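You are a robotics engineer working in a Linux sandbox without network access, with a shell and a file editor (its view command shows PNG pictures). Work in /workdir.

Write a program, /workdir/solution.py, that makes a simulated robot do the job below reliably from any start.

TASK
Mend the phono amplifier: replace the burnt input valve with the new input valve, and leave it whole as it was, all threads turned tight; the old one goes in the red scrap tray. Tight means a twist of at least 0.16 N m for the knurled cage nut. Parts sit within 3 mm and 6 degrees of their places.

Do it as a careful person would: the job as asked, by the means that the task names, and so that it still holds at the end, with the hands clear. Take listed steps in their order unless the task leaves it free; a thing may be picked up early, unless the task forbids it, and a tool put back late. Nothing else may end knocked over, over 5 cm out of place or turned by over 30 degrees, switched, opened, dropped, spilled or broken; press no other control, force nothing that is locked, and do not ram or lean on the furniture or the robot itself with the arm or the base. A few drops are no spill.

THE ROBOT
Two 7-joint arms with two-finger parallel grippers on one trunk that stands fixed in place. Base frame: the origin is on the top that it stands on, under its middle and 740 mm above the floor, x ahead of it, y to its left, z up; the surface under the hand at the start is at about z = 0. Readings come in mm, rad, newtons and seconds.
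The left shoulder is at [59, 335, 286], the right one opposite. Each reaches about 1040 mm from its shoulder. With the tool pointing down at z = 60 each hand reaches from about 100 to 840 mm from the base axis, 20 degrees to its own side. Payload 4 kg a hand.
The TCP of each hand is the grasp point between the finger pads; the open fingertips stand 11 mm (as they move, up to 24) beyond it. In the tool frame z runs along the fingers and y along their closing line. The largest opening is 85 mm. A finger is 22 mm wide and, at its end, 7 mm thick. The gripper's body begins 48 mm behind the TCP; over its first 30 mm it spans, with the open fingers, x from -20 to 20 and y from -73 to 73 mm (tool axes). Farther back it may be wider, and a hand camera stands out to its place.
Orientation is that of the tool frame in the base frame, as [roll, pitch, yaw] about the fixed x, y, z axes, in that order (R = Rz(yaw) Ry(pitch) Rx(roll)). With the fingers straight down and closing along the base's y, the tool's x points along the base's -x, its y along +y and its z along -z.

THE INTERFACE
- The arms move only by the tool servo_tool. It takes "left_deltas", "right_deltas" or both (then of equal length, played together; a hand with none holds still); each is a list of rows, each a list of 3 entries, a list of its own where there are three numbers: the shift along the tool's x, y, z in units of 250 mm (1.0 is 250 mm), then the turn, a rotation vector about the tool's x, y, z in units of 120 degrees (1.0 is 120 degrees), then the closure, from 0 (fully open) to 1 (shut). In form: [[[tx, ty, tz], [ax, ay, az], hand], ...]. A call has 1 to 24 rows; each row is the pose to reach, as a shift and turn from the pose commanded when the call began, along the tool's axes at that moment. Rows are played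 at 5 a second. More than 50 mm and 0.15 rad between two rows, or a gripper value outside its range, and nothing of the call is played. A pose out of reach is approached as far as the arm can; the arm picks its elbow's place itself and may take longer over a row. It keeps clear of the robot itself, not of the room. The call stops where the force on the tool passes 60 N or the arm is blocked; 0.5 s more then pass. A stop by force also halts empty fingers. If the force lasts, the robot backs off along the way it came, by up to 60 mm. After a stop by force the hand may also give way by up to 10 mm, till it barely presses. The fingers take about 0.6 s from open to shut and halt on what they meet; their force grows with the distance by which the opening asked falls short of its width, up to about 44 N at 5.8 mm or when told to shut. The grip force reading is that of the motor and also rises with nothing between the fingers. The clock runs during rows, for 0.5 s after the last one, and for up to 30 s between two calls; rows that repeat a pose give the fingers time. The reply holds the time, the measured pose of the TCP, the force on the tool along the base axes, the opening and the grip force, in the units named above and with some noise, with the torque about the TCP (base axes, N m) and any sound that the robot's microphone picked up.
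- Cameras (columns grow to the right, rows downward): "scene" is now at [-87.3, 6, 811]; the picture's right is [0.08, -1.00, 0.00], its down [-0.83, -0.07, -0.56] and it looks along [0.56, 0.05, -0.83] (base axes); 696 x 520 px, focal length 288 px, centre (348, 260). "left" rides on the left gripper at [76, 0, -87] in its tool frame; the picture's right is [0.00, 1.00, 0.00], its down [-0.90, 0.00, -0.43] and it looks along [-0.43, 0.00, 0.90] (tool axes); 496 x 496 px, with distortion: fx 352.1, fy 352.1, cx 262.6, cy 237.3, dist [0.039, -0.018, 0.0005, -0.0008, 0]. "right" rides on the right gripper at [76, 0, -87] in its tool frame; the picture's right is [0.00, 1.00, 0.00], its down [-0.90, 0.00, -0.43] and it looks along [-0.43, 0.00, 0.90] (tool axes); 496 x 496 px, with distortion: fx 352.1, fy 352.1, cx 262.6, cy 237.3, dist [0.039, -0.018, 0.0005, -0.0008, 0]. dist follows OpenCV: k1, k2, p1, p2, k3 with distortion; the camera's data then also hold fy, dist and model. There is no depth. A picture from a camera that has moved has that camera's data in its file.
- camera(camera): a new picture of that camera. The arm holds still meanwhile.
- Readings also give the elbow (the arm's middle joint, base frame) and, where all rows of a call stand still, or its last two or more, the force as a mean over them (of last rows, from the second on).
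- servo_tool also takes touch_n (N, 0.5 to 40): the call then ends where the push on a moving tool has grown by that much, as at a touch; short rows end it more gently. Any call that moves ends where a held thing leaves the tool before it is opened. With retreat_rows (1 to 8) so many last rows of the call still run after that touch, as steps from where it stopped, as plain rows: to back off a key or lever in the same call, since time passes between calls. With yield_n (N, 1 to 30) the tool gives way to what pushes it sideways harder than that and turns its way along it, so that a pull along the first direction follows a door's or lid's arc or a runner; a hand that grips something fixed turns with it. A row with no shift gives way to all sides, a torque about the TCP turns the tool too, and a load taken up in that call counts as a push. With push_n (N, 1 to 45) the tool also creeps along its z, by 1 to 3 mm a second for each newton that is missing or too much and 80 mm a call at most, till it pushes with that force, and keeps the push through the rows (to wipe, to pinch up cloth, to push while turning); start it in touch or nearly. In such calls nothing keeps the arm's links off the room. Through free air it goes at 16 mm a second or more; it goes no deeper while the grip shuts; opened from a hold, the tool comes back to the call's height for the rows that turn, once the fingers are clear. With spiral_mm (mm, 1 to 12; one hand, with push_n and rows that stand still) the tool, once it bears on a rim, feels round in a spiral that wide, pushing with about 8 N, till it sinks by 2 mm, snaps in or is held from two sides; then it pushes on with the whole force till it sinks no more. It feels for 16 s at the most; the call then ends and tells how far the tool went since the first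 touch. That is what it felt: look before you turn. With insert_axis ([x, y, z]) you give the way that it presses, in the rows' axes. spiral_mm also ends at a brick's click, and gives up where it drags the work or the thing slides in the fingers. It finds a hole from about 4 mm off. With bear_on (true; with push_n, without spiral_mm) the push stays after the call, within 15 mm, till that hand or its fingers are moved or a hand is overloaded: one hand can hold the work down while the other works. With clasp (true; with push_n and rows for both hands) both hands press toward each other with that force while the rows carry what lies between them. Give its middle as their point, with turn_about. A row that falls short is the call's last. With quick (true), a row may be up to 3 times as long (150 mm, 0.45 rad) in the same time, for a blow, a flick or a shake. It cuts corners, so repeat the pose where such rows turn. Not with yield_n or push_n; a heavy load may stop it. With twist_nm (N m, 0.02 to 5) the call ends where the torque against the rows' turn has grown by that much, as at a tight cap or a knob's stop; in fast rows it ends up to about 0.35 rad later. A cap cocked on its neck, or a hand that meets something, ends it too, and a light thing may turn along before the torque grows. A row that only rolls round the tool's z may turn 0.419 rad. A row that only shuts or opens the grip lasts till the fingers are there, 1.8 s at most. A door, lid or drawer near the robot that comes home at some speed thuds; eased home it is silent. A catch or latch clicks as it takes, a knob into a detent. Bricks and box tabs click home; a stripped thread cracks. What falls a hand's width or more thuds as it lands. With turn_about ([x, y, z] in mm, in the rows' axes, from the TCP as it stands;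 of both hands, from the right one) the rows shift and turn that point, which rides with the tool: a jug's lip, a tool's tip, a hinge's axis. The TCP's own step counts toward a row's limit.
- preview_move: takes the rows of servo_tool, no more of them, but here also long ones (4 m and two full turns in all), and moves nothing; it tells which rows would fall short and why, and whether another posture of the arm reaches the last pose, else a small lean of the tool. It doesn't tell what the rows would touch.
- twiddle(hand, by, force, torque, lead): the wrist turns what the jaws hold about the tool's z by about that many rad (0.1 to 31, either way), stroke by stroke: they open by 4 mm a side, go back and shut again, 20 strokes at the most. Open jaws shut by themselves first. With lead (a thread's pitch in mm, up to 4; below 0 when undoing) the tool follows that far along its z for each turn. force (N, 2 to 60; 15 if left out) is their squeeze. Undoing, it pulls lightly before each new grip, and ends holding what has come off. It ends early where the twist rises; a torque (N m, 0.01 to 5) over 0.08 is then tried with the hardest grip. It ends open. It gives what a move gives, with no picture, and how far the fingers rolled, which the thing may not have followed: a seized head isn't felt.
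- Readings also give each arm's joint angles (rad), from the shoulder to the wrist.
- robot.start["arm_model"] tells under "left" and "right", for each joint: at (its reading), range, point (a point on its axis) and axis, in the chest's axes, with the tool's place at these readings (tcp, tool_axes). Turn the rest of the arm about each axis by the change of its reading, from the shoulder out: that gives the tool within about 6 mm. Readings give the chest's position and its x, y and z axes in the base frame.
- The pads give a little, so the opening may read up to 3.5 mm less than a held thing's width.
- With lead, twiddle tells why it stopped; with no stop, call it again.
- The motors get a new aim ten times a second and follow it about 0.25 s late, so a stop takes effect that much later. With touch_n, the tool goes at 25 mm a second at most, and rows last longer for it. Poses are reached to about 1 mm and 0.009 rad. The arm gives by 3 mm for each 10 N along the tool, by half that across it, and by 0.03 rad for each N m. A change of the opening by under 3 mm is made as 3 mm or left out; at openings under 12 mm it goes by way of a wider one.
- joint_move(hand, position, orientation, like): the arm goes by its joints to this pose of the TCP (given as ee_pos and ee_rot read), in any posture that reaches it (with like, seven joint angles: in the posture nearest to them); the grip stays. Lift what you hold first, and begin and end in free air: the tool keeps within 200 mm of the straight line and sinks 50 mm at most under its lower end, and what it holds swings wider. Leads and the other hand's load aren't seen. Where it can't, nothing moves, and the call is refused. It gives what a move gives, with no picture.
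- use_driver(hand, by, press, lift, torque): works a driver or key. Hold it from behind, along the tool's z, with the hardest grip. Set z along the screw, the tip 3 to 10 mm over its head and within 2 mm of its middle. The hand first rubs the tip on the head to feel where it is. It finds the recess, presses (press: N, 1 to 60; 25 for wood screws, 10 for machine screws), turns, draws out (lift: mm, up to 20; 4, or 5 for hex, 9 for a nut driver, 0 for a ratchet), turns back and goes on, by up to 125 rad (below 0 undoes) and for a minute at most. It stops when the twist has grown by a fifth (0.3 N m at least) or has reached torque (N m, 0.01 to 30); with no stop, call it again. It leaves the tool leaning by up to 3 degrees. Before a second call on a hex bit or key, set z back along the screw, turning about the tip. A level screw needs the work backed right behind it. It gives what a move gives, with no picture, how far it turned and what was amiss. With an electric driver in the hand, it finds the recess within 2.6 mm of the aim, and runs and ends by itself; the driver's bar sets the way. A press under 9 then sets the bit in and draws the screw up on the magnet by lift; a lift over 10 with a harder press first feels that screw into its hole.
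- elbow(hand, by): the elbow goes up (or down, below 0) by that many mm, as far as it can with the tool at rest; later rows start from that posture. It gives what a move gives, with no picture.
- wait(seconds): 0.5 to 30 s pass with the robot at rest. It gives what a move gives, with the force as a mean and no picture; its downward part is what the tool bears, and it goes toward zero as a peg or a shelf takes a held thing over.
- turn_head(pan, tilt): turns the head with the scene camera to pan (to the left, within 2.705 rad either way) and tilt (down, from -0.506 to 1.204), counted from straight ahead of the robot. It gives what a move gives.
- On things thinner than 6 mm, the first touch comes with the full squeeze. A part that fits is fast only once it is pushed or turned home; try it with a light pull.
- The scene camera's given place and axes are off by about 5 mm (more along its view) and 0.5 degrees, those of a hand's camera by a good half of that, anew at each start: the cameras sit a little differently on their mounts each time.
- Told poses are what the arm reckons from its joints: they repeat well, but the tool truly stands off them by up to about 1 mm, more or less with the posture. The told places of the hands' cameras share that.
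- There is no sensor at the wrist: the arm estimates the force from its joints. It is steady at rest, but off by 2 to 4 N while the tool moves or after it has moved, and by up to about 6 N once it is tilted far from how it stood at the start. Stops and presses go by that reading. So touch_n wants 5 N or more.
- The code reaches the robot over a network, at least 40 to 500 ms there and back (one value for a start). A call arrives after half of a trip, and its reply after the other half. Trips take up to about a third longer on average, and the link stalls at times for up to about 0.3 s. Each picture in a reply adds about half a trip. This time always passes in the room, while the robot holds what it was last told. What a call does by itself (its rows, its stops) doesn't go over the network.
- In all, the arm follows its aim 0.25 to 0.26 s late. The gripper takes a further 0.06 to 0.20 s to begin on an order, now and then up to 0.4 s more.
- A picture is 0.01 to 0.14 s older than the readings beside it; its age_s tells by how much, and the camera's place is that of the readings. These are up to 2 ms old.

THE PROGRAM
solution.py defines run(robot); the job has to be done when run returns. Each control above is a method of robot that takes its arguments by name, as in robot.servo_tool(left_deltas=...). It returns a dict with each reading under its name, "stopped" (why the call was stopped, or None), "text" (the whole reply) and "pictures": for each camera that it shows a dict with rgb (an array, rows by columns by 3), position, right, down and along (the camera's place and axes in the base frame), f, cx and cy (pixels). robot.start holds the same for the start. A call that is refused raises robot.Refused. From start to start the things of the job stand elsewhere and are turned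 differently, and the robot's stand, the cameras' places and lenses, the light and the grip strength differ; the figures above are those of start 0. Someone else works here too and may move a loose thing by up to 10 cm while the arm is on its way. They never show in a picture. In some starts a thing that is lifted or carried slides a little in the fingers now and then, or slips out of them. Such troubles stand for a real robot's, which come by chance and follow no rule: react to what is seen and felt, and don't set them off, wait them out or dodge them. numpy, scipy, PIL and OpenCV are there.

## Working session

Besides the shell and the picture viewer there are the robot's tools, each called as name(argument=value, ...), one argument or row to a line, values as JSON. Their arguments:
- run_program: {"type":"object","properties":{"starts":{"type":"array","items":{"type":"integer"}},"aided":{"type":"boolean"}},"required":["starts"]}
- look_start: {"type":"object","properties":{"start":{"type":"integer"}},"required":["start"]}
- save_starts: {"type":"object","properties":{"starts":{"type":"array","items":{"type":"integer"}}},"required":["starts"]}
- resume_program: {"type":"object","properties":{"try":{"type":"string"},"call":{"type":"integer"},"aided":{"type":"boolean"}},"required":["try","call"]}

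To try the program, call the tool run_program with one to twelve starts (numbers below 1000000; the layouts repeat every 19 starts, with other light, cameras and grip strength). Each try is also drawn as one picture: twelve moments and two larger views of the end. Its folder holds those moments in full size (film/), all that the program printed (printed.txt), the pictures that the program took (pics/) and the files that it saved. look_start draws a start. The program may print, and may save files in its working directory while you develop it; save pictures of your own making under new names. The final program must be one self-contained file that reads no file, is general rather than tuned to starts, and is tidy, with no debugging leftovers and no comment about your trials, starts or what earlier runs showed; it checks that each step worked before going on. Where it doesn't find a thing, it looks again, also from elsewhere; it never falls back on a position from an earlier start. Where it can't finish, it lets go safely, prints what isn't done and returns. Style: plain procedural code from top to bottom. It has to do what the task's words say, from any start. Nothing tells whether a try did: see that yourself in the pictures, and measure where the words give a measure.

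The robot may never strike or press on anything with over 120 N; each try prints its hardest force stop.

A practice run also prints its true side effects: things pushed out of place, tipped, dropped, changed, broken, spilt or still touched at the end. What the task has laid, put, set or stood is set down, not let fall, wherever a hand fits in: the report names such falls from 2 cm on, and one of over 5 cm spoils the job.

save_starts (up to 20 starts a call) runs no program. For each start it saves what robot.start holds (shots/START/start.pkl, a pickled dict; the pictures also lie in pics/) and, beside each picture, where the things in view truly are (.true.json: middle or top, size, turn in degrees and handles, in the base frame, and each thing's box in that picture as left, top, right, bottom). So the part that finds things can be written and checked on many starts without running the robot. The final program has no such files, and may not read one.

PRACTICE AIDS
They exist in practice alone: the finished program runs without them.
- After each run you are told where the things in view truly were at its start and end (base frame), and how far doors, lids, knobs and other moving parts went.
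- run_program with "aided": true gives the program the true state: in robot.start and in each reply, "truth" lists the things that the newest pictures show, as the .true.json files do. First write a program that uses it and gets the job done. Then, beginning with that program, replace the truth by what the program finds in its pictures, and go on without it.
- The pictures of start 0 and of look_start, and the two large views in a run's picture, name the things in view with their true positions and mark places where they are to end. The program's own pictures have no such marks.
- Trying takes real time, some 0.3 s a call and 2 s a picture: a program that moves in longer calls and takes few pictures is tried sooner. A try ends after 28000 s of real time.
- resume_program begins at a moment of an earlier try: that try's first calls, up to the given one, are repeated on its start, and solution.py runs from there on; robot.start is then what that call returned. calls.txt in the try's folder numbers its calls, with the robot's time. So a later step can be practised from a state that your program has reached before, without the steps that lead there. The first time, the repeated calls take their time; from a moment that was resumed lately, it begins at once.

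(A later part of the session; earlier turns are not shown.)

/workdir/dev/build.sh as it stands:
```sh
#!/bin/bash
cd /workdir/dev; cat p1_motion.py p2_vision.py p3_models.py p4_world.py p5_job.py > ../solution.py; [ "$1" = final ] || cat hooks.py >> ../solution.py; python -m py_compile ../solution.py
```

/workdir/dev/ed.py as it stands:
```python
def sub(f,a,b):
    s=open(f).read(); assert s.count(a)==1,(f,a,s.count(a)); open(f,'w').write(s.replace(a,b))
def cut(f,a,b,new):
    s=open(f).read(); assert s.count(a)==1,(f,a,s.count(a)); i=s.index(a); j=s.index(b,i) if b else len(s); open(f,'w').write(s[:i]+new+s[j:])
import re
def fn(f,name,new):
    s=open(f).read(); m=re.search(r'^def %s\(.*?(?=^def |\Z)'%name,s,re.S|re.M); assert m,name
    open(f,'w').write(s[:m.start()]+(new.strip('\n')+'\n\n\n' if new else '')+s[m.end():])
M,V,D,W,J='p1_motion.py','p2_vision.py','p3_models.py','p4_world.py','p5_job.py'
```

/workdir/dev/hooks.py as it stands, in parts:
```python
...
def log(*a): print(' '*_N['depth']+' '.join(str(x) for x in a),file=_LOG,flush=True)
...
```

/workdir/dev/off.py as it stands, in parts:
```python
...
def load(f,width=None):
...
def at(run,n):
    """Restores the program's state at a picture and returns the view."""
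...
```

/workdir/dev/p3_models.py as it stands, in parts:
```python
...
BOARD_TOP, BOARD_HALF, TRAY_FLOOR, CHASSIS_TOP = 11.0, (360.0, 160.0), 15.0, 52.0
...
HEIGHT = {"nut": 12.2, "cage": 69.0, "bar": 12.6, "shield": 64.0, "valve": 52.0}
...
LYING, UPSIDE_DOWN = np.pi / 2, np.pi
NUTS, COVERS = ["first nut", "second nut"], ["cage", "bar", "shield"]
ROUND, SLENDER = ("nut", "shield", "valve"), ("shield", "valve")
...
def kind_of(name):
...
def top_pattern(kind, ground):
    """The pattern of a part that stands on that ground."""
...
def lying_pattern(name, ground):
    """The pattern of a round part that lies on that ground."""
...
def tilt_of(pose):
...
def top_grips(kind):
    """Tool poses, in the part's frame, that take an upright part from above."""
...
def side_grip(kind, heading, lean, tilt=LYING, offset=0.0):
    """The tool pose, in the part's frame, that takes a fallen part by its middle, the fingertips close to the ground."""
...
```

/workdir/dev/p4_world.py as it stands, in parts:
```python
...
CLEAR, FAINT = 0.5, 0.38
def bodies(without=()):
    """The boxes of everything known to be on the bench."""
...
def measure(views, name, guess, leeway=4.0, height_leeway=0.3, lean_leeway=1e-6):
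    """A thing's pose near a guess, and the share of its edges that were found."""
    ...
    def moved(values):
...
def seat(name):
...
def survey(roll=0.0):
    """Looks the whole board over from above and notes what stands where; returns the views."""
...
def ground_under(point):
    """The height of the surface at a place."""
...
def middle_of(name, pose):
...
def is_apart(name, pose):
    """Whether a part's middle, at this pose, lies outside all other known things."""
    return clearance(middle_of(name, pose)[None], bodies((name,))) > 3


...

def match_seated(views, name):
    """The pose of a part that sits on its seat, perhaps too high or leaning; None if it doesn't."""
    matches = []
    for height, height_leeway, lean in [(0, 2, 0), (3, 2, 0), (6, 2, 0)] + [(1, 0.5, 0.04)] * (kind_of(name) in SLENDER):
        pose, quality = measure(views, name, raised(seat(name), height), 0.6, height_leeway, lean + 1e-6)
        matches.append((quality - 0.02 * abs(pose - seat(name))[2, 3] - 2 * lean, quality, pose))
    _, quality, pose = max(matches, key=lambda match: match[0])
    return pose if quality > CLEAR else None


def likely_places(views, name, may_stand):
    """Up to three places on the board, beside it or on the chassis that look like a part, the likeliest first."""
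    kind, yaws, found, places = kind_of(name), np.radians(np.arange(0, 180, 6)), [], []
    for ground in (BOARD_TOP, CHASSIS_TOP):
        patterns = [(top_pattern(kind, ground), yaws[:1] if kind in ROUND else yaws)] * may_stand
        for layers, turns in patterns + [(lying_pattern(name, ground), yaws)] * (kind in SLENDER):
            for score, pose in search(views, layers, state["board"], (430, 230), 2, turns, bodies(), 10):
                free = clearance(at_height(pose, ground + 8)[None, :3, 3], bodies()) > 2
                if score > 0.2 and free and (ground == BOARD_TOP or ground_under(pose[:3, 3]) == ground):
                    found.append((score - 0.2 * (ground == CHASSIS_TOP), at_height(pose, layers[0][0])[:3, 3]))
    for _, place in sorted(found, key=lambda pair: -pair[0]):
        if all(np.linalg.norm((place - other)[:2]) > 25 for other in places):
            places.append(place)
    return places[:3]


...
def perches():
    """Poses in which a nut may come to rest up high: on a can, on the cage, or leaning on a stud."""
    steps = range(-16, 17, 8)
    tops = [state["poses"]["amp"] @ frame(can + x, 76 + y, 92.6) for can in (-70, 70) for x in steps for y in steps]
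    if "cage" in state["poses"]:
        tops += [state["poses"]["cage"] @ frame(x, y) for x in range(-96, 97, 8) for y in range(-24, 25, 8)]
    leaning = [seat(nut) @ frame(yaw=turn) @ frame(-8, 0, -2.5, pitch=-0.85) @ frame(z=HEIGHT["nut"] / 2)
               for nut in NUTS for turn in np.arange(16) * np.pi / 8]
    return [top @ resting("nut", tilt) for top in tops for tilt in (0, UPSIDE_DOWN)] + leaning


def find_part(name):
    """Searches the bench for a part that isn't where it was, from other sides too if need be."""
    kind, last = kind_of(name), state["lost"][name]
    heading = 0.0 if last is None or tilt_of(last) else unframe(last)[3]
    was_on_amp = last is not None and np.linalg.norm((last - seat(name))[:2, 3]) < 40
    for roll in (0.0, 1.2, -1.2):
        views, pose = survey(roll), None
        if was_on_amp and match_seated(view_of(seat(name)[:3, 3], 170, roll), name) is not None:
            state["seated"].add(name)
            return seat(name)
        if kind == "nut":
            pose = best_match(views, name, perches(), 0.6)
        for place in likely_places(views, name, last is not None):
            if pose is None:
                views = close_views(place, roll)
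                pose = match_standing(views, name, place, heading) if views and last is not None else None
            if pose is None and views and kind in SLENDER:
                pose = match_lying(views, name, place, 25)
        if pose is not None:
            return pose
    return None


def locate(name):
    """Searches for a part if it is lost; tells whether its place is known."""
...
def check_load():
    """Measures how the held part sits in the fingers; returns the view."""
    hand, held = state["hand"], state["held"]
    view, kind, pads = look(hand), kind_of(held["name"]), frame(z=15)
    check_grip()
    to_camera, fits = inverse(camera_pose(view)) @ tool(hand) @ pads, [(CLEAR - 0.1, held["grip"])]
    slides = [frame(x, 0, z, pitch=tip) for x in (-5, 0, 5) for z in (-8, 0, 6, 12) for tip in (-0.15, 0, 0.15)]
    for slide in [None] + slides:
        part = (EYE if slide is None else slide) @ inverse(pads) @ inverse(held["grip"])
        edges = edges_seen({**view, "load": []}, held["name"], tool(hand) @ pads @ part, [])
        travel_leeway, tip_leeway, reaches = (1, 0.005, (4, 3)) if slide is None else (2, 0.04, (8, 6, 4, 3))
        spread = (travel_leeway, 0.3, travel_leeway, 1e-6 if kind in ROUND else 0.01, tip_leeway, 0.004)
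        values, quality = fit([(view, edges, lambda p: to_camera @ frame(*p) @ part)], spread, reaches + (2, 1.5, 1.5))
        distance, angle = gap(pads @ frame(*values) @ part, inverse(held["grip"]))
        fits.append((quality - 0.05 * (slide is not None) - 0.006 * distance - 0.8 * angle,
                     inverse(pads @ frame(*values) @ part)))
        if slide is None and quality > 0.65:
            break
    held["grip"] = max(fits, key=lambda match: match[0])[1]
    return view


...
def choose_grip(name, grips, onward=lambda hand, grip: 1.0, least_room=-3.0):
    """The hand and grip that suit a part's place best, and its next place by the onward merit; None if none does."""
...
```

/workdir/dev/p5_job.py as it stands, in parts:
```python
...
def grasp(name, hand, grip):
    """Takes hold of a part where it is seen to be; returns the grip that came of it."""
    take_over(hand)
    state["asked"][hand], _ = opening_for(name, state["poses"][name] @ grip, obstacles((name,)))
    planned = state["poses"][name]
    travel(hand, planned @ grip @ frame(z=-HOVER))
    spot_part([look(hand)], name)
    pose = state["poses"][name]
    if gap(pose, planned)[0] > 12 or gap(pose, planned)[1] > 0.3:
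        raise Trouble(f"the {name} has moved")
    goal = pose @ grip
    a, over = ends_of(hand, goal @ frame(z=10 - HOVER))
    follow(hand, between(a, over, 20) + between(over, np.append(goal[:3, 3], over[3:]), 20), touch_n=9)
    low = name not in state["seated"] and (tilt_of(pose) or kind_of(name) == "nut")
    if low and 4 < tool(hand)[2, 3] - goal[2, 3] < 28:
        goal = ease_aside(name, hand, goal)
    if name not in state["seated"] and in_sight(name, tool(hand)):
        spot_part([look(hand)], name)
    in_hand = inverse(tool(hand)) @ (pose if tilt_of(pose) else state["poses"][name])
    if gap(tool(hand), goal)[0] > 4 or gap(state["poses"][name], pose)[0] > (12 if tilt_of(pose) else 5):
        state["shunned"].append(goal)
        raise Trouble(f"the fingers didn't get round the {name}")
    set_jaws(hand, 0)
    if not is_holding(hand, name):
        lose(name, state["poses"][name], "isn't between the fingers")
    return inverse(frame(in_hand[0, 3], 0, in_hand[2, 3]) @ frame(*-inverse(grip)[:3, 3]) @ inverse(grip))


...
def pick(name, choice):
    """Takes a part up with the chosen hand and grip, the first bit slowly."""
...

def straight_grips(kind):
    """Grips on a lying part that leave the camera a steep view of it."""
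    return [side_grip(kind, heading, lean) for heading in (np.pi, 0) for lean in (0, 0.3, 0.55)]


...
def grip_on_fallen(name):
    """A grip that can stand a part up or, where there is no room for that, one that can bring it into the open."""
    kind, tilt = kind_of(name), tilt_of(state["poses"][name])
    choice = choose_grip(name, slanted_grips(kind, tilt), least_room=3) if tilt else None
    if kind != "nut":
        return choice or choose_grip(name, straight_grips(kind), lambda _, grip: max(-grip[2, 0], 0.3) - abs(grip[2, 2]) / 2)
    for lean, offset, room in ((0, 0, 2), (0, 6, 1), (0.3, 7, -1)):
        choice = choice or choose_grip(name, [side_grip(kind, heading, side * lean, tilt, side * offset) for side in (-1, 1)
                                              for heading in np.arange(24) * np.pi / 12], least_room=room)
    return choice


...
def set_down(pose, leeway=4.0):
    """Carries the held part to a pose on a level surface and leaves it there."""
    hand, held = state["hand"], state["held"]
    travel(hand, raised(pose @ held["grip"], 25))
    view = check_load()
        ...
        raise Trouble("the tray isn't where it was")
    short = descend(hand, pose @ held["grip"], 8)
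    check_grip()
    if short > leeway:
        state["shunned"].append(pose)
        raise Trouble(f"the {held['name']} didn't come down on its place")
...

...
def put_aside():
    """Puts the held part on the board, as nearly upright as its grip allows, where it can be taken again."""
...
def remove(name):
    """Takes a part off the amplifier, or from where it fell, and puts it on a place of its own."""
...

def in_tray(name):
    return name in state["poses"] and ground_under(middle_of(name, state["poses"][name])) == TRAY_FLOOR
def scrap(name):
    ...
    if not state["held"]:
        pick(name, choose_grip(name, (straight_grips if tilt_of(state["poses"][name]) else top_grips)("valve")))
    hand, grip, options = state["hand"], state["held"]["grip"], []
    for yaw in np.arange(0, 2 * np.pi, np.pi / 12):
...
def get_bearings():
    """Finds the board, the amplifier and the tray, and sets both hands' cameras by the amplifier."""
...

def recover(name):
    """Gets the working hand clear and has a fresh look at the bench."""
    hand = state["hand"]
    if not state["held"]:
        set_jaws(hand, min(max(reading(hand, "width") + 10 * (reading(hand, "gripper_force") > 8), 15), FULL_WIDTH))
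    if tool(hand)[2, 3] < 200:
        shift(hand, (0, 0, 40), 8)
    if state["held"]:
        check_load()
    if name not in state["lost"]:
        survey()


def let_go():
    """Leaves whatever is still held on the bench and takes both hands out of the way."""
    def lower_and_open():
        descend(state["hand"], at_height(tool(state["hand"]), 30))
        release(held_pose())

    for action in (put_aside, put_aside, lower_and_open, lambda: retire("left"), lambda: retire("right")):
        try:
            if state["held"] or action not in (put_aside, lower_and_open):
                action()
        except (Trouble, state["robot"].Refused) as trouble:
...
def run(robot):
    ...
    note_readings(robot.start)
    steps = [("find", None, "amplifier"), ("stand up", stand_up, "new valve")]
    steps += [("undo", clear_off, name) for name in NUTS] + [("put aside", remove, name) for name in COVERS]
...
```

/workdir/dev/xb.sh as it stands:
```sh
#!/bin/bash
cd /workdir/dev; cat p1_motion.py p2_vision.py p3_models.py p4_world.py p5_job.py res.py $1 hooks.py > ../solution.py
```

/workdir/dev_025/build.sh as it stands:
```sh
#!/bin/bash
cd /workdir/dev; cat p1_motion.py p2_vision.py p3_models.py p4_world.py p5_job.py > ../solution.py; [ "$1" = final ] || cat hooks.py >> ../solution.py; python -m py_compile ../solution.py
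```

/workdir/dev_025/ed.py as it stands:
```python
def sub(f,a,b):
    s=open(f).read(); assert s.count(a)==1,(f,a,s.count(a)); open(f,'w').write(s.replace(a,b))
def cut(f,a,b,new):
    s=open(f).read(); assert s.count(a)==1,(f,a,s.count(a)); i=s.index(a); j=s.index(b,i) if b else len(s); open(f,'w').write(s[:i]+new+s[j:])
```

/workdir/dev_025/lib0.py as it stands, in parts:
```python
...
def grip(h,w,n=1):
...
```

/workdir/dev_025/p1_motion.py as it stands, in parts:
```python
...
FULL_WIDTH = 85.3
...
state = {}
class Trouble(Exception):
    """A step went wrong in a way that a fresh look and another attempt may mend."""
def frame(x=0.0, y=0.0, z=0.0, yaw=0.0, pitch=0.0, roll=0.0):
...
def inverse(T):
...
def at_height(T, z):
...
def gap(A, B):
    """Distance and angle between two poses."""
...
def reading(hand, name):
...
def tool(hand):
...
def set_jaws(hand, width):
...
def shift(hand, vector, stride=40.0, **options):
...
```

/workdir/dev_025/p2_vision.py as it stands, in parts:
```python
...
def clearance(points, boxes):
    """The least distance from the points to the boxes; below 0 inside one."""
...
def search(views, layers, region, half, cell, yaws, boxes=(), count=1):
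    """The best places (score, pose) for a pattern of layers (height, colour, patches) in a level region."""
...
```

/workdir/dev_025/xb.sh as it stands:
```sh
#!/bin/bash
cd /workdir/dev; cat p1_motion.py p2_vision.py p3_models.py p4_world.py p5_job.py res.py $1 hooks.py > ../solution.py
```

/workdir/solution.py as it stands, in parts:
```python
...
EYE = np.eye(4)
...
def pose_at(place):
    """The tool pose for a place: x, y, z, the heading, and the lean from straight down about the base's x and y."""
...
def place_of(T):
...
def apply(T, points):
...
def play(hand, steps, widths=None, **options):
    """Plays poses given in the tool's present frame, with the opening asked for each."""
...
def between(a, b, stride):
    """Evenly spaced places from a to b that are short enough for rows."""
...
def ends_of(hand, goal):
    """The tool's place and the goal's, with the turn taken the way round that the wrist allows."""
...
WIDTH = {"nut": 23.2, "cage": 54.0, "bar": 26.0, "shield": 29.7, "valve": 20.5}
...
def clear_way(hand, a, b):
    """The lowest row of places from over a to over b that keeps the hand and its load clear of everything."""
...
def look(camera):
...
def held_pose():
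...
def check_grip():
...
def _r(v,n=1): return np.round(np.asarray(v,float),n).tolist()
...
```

```bash
cd /workdir/dev && cp -r /workdir/dev /workdir/dev_029 && cat > /tmp/e.py <<'E'
from ed import *
# A
sub(W,'''    slides = [frame(x, 0, z, pitch=tip) for x in (-5, 0, 5) for z in (-8, 0, 6, 12) for tip in (-0.15, 0, 0.15)]
    for slide in [None] + slides:
''','''    slides = [frame(x, 0, z, pitch=tip) for x in (-5, 0, 5) for z in (-8, 0, 6, 12) for tip in (-0.15, 0, 0.15)]
    # A valve held aslant shows too few edges for more than a small correction.
    for slide in [None] + slides * int(kind != "valve" or held["grip"][2, 2] < -0.9):
''')
sub(J,'''    if short > leeway:
''','''    if short > leeway + min(2 * state["attempt"], 6):
''')
# F
sub(W,"bodies((name,))) > 3\n","bodies((name,))) > 1\n")
sub(W,'''    leaning = [seat(nut) @ frame(yaw=turn) @ frame(-8, 0, -2.5, pitch=-0.85) @ frame(z=HEIGHT["nut"] / 2)
               for nut in NUTS for turn in np.arange(16) * np.pi / 8]
''','''    leaning = [seat(nut) @ frame(yaw=turn) @ frame(-off, 0, -2, pitch=-0.85) @ frame(z=HEIGHT["nut"] / 2)
               for nut in NUTS for turn in np.arange(16) * np.pi / 8 for off in (4, 8)]
''')
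# G
fn(W,'match_seated','''
def match_seated(views, name):
    """The pose of a part that sits on its seat, perhaps too high, leaning or caught on the studs; None if it doesn't."""
    guesses, matches = [(frame(z=height), 0.6, 2, 1e-6) for height in (0, 3, 6)], []
    if kind_of(name) in SLENDER:
        guesses += [(frame(z=1), 0.6, 0.5, 0.04)]
    if name in ("cage", "bar"):
        guesses += [(frame(z=height, pitch=tip), 3, 2, 0.01) for height, tip in ((13, 0), (7, -0.075), (7, 0.075))]
    for offset, *leeways in guesses:
        pose, quality = measure(views, name, seat(name) @ offset, *leeways)
        matches.append((quality - 0.02 * abs(pose - seat(name))[2, 3] - 2 * leeways[2], quality, pose))
    _, quality, pose = max(matches, key=lambda match: match[0])
    return pose if quality > CLEAR else None
''')
sub(J,'''    if gap(pose, planned)[0] > 12 or gap(pose, planned)[1] > 0.3:
''','''    if name not in state["seated"] and (gap(pose, planned)[0] > 12 or gap(pose, planned)[1] > 0.3):
''')
# D
sub(J,'''    in_hand = inverse(tool(hand)) @ (pose if tilt_of(pose) else state["poses"][name])
    if gap(tool(hand), goal)[0] > 4 or gap(state["poses"][name], pose)[0] > (12 if tilt_of(pose) else 5):
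''','''    in_hand = inverse(tool(hand)) @ (pose if tilt_of(pose) else state["poses"][name])
    strayed = np.linalg.norm(middle_of(name, state["poses"][name]) - middle_of(name, pose))
    if gap(tool(hand), goal)[0] > 4 or strayed > (12 if tilt_of(pose) else 5):
''')
# I
fn(W,'likely_places','''
def likely_places(views, name, last):
    """Places on the board, beside it or on the chassis that look like a part, the likeliest first."""
    kind, yaws, found, places = kind_of(name), np.radians(np.arange(0, 180, 6)), [], []
    for ground in (BOARD_TOP, CHASSIS_TOP):
        patterns = [(top_pattern(kind, ground), yaws[:1] if kind in ROUND else yaws)] * (last is not None)
        for layers, turns in patterns + [(lying_pattern(name, ground), yaws)] * (kind in SLENDER):
            for score, pose in search(views, layers, state["board"], (430, 230), 2, turns, bodies(), 10):
                free = clearance(at_height(pose, ground + 8)[None, :3, 3], bodies()) > 2
                if score > 0.2 and free and (ground == BOARD_TOP or ground_under(pose[:3, 3]) == ground):
                    far = 0 if last is None else min(np.linalg.norm((pose - last)[:2, 3]) / 1000, 0.25)
                    found.append((score - far - 0.15 * (ground == CHASSIS_TOP), at_height(pose, layers[0][0])[:3, 3]))
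    for _, place in sorted(found, key=lambda pair: -pair[0]):
        if all(np.linalg.norm((place - other)[:2]) > 25 for other in places):
            places.append(place)
    return places[:3 + state["attempt"] // 2]
''')
sub(W,"likely_places(views, name, last is not None)","likely_places(views, name, last)")
# C
fn(W,'lose','''
def forget(name, pose):
    """Notes that a part has to be searched for, and where it was last."""
    state["lost"][name] = pose
    state["seated"].discard(name)
    state["poses"].pop(name, None)
    state["spots"].pop(name, None)


def lose(name, pose, reason):
    forget(name, pose)
    raise Trouble(f"the {name} {reason}")
''')
fn(J,'recover','''
def recover(name):
    """Gets the working hand clear, has a fresh look at the bench and puts back large parts that have been moved."""
    hand = state["hand"]
    if not state["held"]:
        set_jaws(hand, min(max(reading(hand, "width") + 10 * (reading(hand, "gripper_force") > 8), 15), FULL_WIDTH))
    if tool(hand)[2, 3] < 200:
        shift(hand, (0, 0, 40), 8)
    if state["held"]:
        check_load()
    if name in state["lost"]:
        return
    views = survey()
    if state["held"] and state["held"]["name"] != name:
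        put_aside()
    for other in COVERS:
        if other == name or other in state["seated"] or state["held"]:
            continue
        if other in state["poses"] and measure(views, other, state["poses"][other])[1] < FAINT:
            forget(other, state["poses"][other])
        if state["attempt"] % 2 and locate(other) and state["attempt"] > 1:
            remove(other)
''')
# B
fn(J,'straight_grips','''
def straight_grip(name):
    """A grip on a lying part that leaves the camera a steep view of it, off its middle where room is short."""
    choice = None
    for offset, room in ((0, 2), (7, 1), (14, 0), (0, -3)):
        grips = [side_grip(kind_of(name), heading, lean, LYING, side * offset)
                 for heading in (np.pi, 0) for lean in (0, 0.3, 0.55) for side in (-1, 1)]
        choice = choice or choose_grip(name, grips, lambda _, grip: max(-grip[2, 0], 0.3) - abs(grip[2, 2]) / 2, room)
    return choice
''')
sub(J,'''        return choice or choose_grip(name, straight_grips(kind), lambda _, grip: max(-grip[2, 0], 0.3) - abs(grip[2, 2]) / 2)
''','''        return choice or straight_grip(name)
''')
sub(J,'''        pick(name, choose_grip(name, (straight_grips if tilt_of(state["poses"][name]) else top_grips)("valve")))
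''','''        pick(name, straight_grip(name) if tilt_of(state["poses"][name]) else choose_grip(name, top_grips("valve")))
''')
# E
cut(J,'''    steps = [("find", None, "amplifier")''','''    let_go()
    print("Not''','''    undoing = [("undo", clear_off, name) for name in NUTS]
    clearing = [("clear away", clear_off, name) for name in NUTS]
    opening = [("put aside", remove, name) for name in COVERS]
    closing = [("fit", refit, name) for name in (NUTS + COVERS)[::-1]]
    steps = [("find", None, "amplifier"), ("stand up", stand_up, "new valve"), *undoing, *opening, *clearing,
             ("scrap", scrap, "burnt valve"), ("fit", refit, "new valve"), *closing]
    reopening = [*undoing, opening[0], *clearing, *closing[2:]]
    while steps and state["attempt"] < 8:
        _, action, name = steps[0]
        if action is refit and name in NUTS and state["attempt"] > 2 and reopening and is_hemmed_in(name):
            steps, reopening, state["attempt"] = reopening, [], 1
            continue
        try:
            if action is None:
                get_bearings()
            else:
                if state["attempt"]:
                    recover(name)
                if not locate(name) and action is not clear_off:
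                    raise Trouble(f"the {name} isn't to be seen")
                action(name)
            steps, state["attempt"] = steps[1:], 0
        except (Trouble, robot.Refused) as trouble:
            print(f"Trying again: {trouble}")
            state["attempt"] += 1
''')
sub(J,'''def in_tray(name):''','''def is_hemmed_in(name):
    """Whether the cage may be what keeps a fallen nut from being seen or taken."""
    if name in state["poses"] and name not in state["seated"]:
        return ground_under(middle_of(name, state["poses"][name])) == CHASSIS_TOP
    return name in state["lost"]


def in_tray(name):''')
E
PYTHONPATH=. python /tmp/e.py && ./build.sh && cat > /tmp/k5.py <<'E'
exec(open('/workdir/dev/off.py').read())
# quality of parked covers in survey views
import re
for r in sorted(glob.glob('/workdir/runs/029_*')):
    L=open(r+'/log.txt').read().split('\n'); run=os.path.basename(r); done=0
    for i,l in enumerate(L):
        if '> survey' in l and done<2:
            ns=[]
            for m in L[i+1:i+40]:
                if 'measure amp' in m: break
                k=re.match(r'\s*#(\d+) camera (left|right)',m)
                if k: ns.append(int(k.group(1)))
            if not ns: continue
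            d=pickle.load(open(r+'/st%04d.pkl'%ns[-1],'rb'))
            lo=[c for c in COVERS if c in d['poses'] and c not in d['seated']]
            if len(lo)<2 or d['held']: continue
            try: vs=[at(run,n) for n in ns]
            except Exception as e: print(e); continue
            done+=1; print(run,ns[-1],{c:round(measure(vs,c,state['poses'][c])[1],2) for c in lo},{c:round(measure(vs,c,frame(25,20,0)@state['poses'][c])[1],2) for c in lo})
E
python /tmp/k5.py
```

```text
029_start39 414 {'cage': 0.77, 'bar': 0.95} {'cage': 0.43, 'bar': 0.4}
029_start39 449 {'cage': 0.72, 'bar': 0.63} {'cage': 0.48, 'bar': 0.18}
029_start42 345 {'cage': 0.85, 'bar': 0.8, 'shield': 0.82} {'cage': 0.19, 'bar': 0.34, 'shield': 0.23}
029_start42 367 {'cage': 0.79, 'bar': 0.7, 'shield': 0.79} {'cage': 0.2, 'bar': 0.34, 'shield': 0.2}
029_start43 454 {'cage': 0.19, 'bar': 0.76} {'cage': 0.73, 'bar': 0.34}
029_start43 481 {'cage': 0.19, 'bar': 0.76} {'cage': 0.74, 'bar': 0.34}
029_start51 284 {'cage': 0.88, 'bar': 0.95, 'shield': 0.89} {'cage': 0.47, 'bar': 0.46, 'shield': 0.18}
029_start51 299 {'cage': 0.81, 'bar': 0.96, 'shield': 0.83} {'cage': 0.47, 'bar': 0.13, 'shield': 0.09}
029_start55 313 {'cage': 0.81, 'bar': 0.81, 'shield': 0.75} {'cage': 0.16, 'bar': 0.29, 'shield': 0.18}
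029_start65 351 {'cage': 0.56, 'bar': 0.92} {'cage': 0.43, 'bar': 0.28}
```

```bash
cd /workdir/dev && cat > /tmp/e.py <<'E'
from ed import *
sub(J,'''state["poses"][other])[1] < FAINT:''','''state["poses"][other])[1] < CLEAR:''')
sub(J,'''        if state["attempt"] % 2 and locate(other) and state["attempt"] > 1:
''','''        if locate(other) and state["attempt"] % 3 == 2:
''')
E
PYTHONPATH=. python /tmp/e.py; cat > /tmp/f3.py <<'E'
_travel0, _follow0, _run0 = travel, follow, run
FI={}
def truth_of(name):
    look('scene'); key={'nut':'nut','cage':'valve cage','bar':'bar','shield':'shield'}.get(kind_of(name),name.split()[0]+' input')
    return [(_r(t['centre'],0),_r(apply(inverse(state['poses']['amp']),t['centre'])[:2],0),t.get('tilt'),t.get('yaw')) for t in state['reading'].get('truth',[]) if key in t['name'] and 'centre' in t and not(key!='nut' and 'nut' in t['name'])]
def drop(hand,tag):
    name=state['held']['name']; D=frame(*FI['rng'].normal(0,1.5,2),0); w=WIDTH[kind_of(name)]+6
    z=held_pose()[2,3]-HEIGHT[kind_of(name)]
    play(hand,[EYE,D,D],[state['asked'][hand],w,w]); set_jaws(hand,0); shift(hand,(0,0,15))
    log('@@ drop',name,FI['n'][name],tag,'z%.0f t%.0f'%(z,state['reading']['clock']),truth_of(name))
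def follow(hand, places, **o):
    held=state['held']
    if held and hand==state['hand'] and held is not FI.get('last'):
        FI['last']=held; name=held['name']; FI['n'][name]=FI['n'].get(name,0)+1
        if (name,FI['n'][name]) in FI['plan']:
            if FI['rng'].uniform()<PLIFT:
                h=FI['rng'].uniform(10,60); a=place_of(tool(hand)); b=a+[0,0,h,0,0,0]; m=a+[0,0,min(h,15),0,0,0]
                _follow0(hand,between(a,m,2.5)+between(m,b,10)); drop(hand,'lift%.0f'%h); return {'stopped':None}
            FI['carry']=held
    return _follow0(hand,places,**o)
def travel(hand, goal):
    if state['held'] and state['held'] is FI.pop('carry',None):
        a,b=ends_of(hand,goal); way=clear_way(hand,a,b); f=float(FI['rng'].uniform(0,FMAX))
        _travel0(hand,pose_at(way[int(round(f*(len(way)-1)))])); drop(hand,'f%.2f'%f); check_grip()
    return _travel0(hand,goal)
def run(robot):
    rng=np.random.default_rng(int(abs(robot.start['left_ee_pos'][0]*10)+abs(robot.start['right_ee_pos'][1]*10))+SEED)
    names=list(rng.choice(POOL,NDROP,replace=False))
    FI.update(rng=rng,n={},plan=[(str(n),1 if n=='burnt valve' else int(rng.integers(1,3))) for n in names])
    log('@@ plan',FI['plan']); _run0(robot)
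SEED,NDROP,PLIFT,FMAX,POOL=2,4,0.7,0.3,['cage','bar','shield','new valve','burnt valve','first nut','second nut']
E
./xb.sh /tmp/f3.py; python -m py_compile ../solution.py
```

```text
(no output)
```

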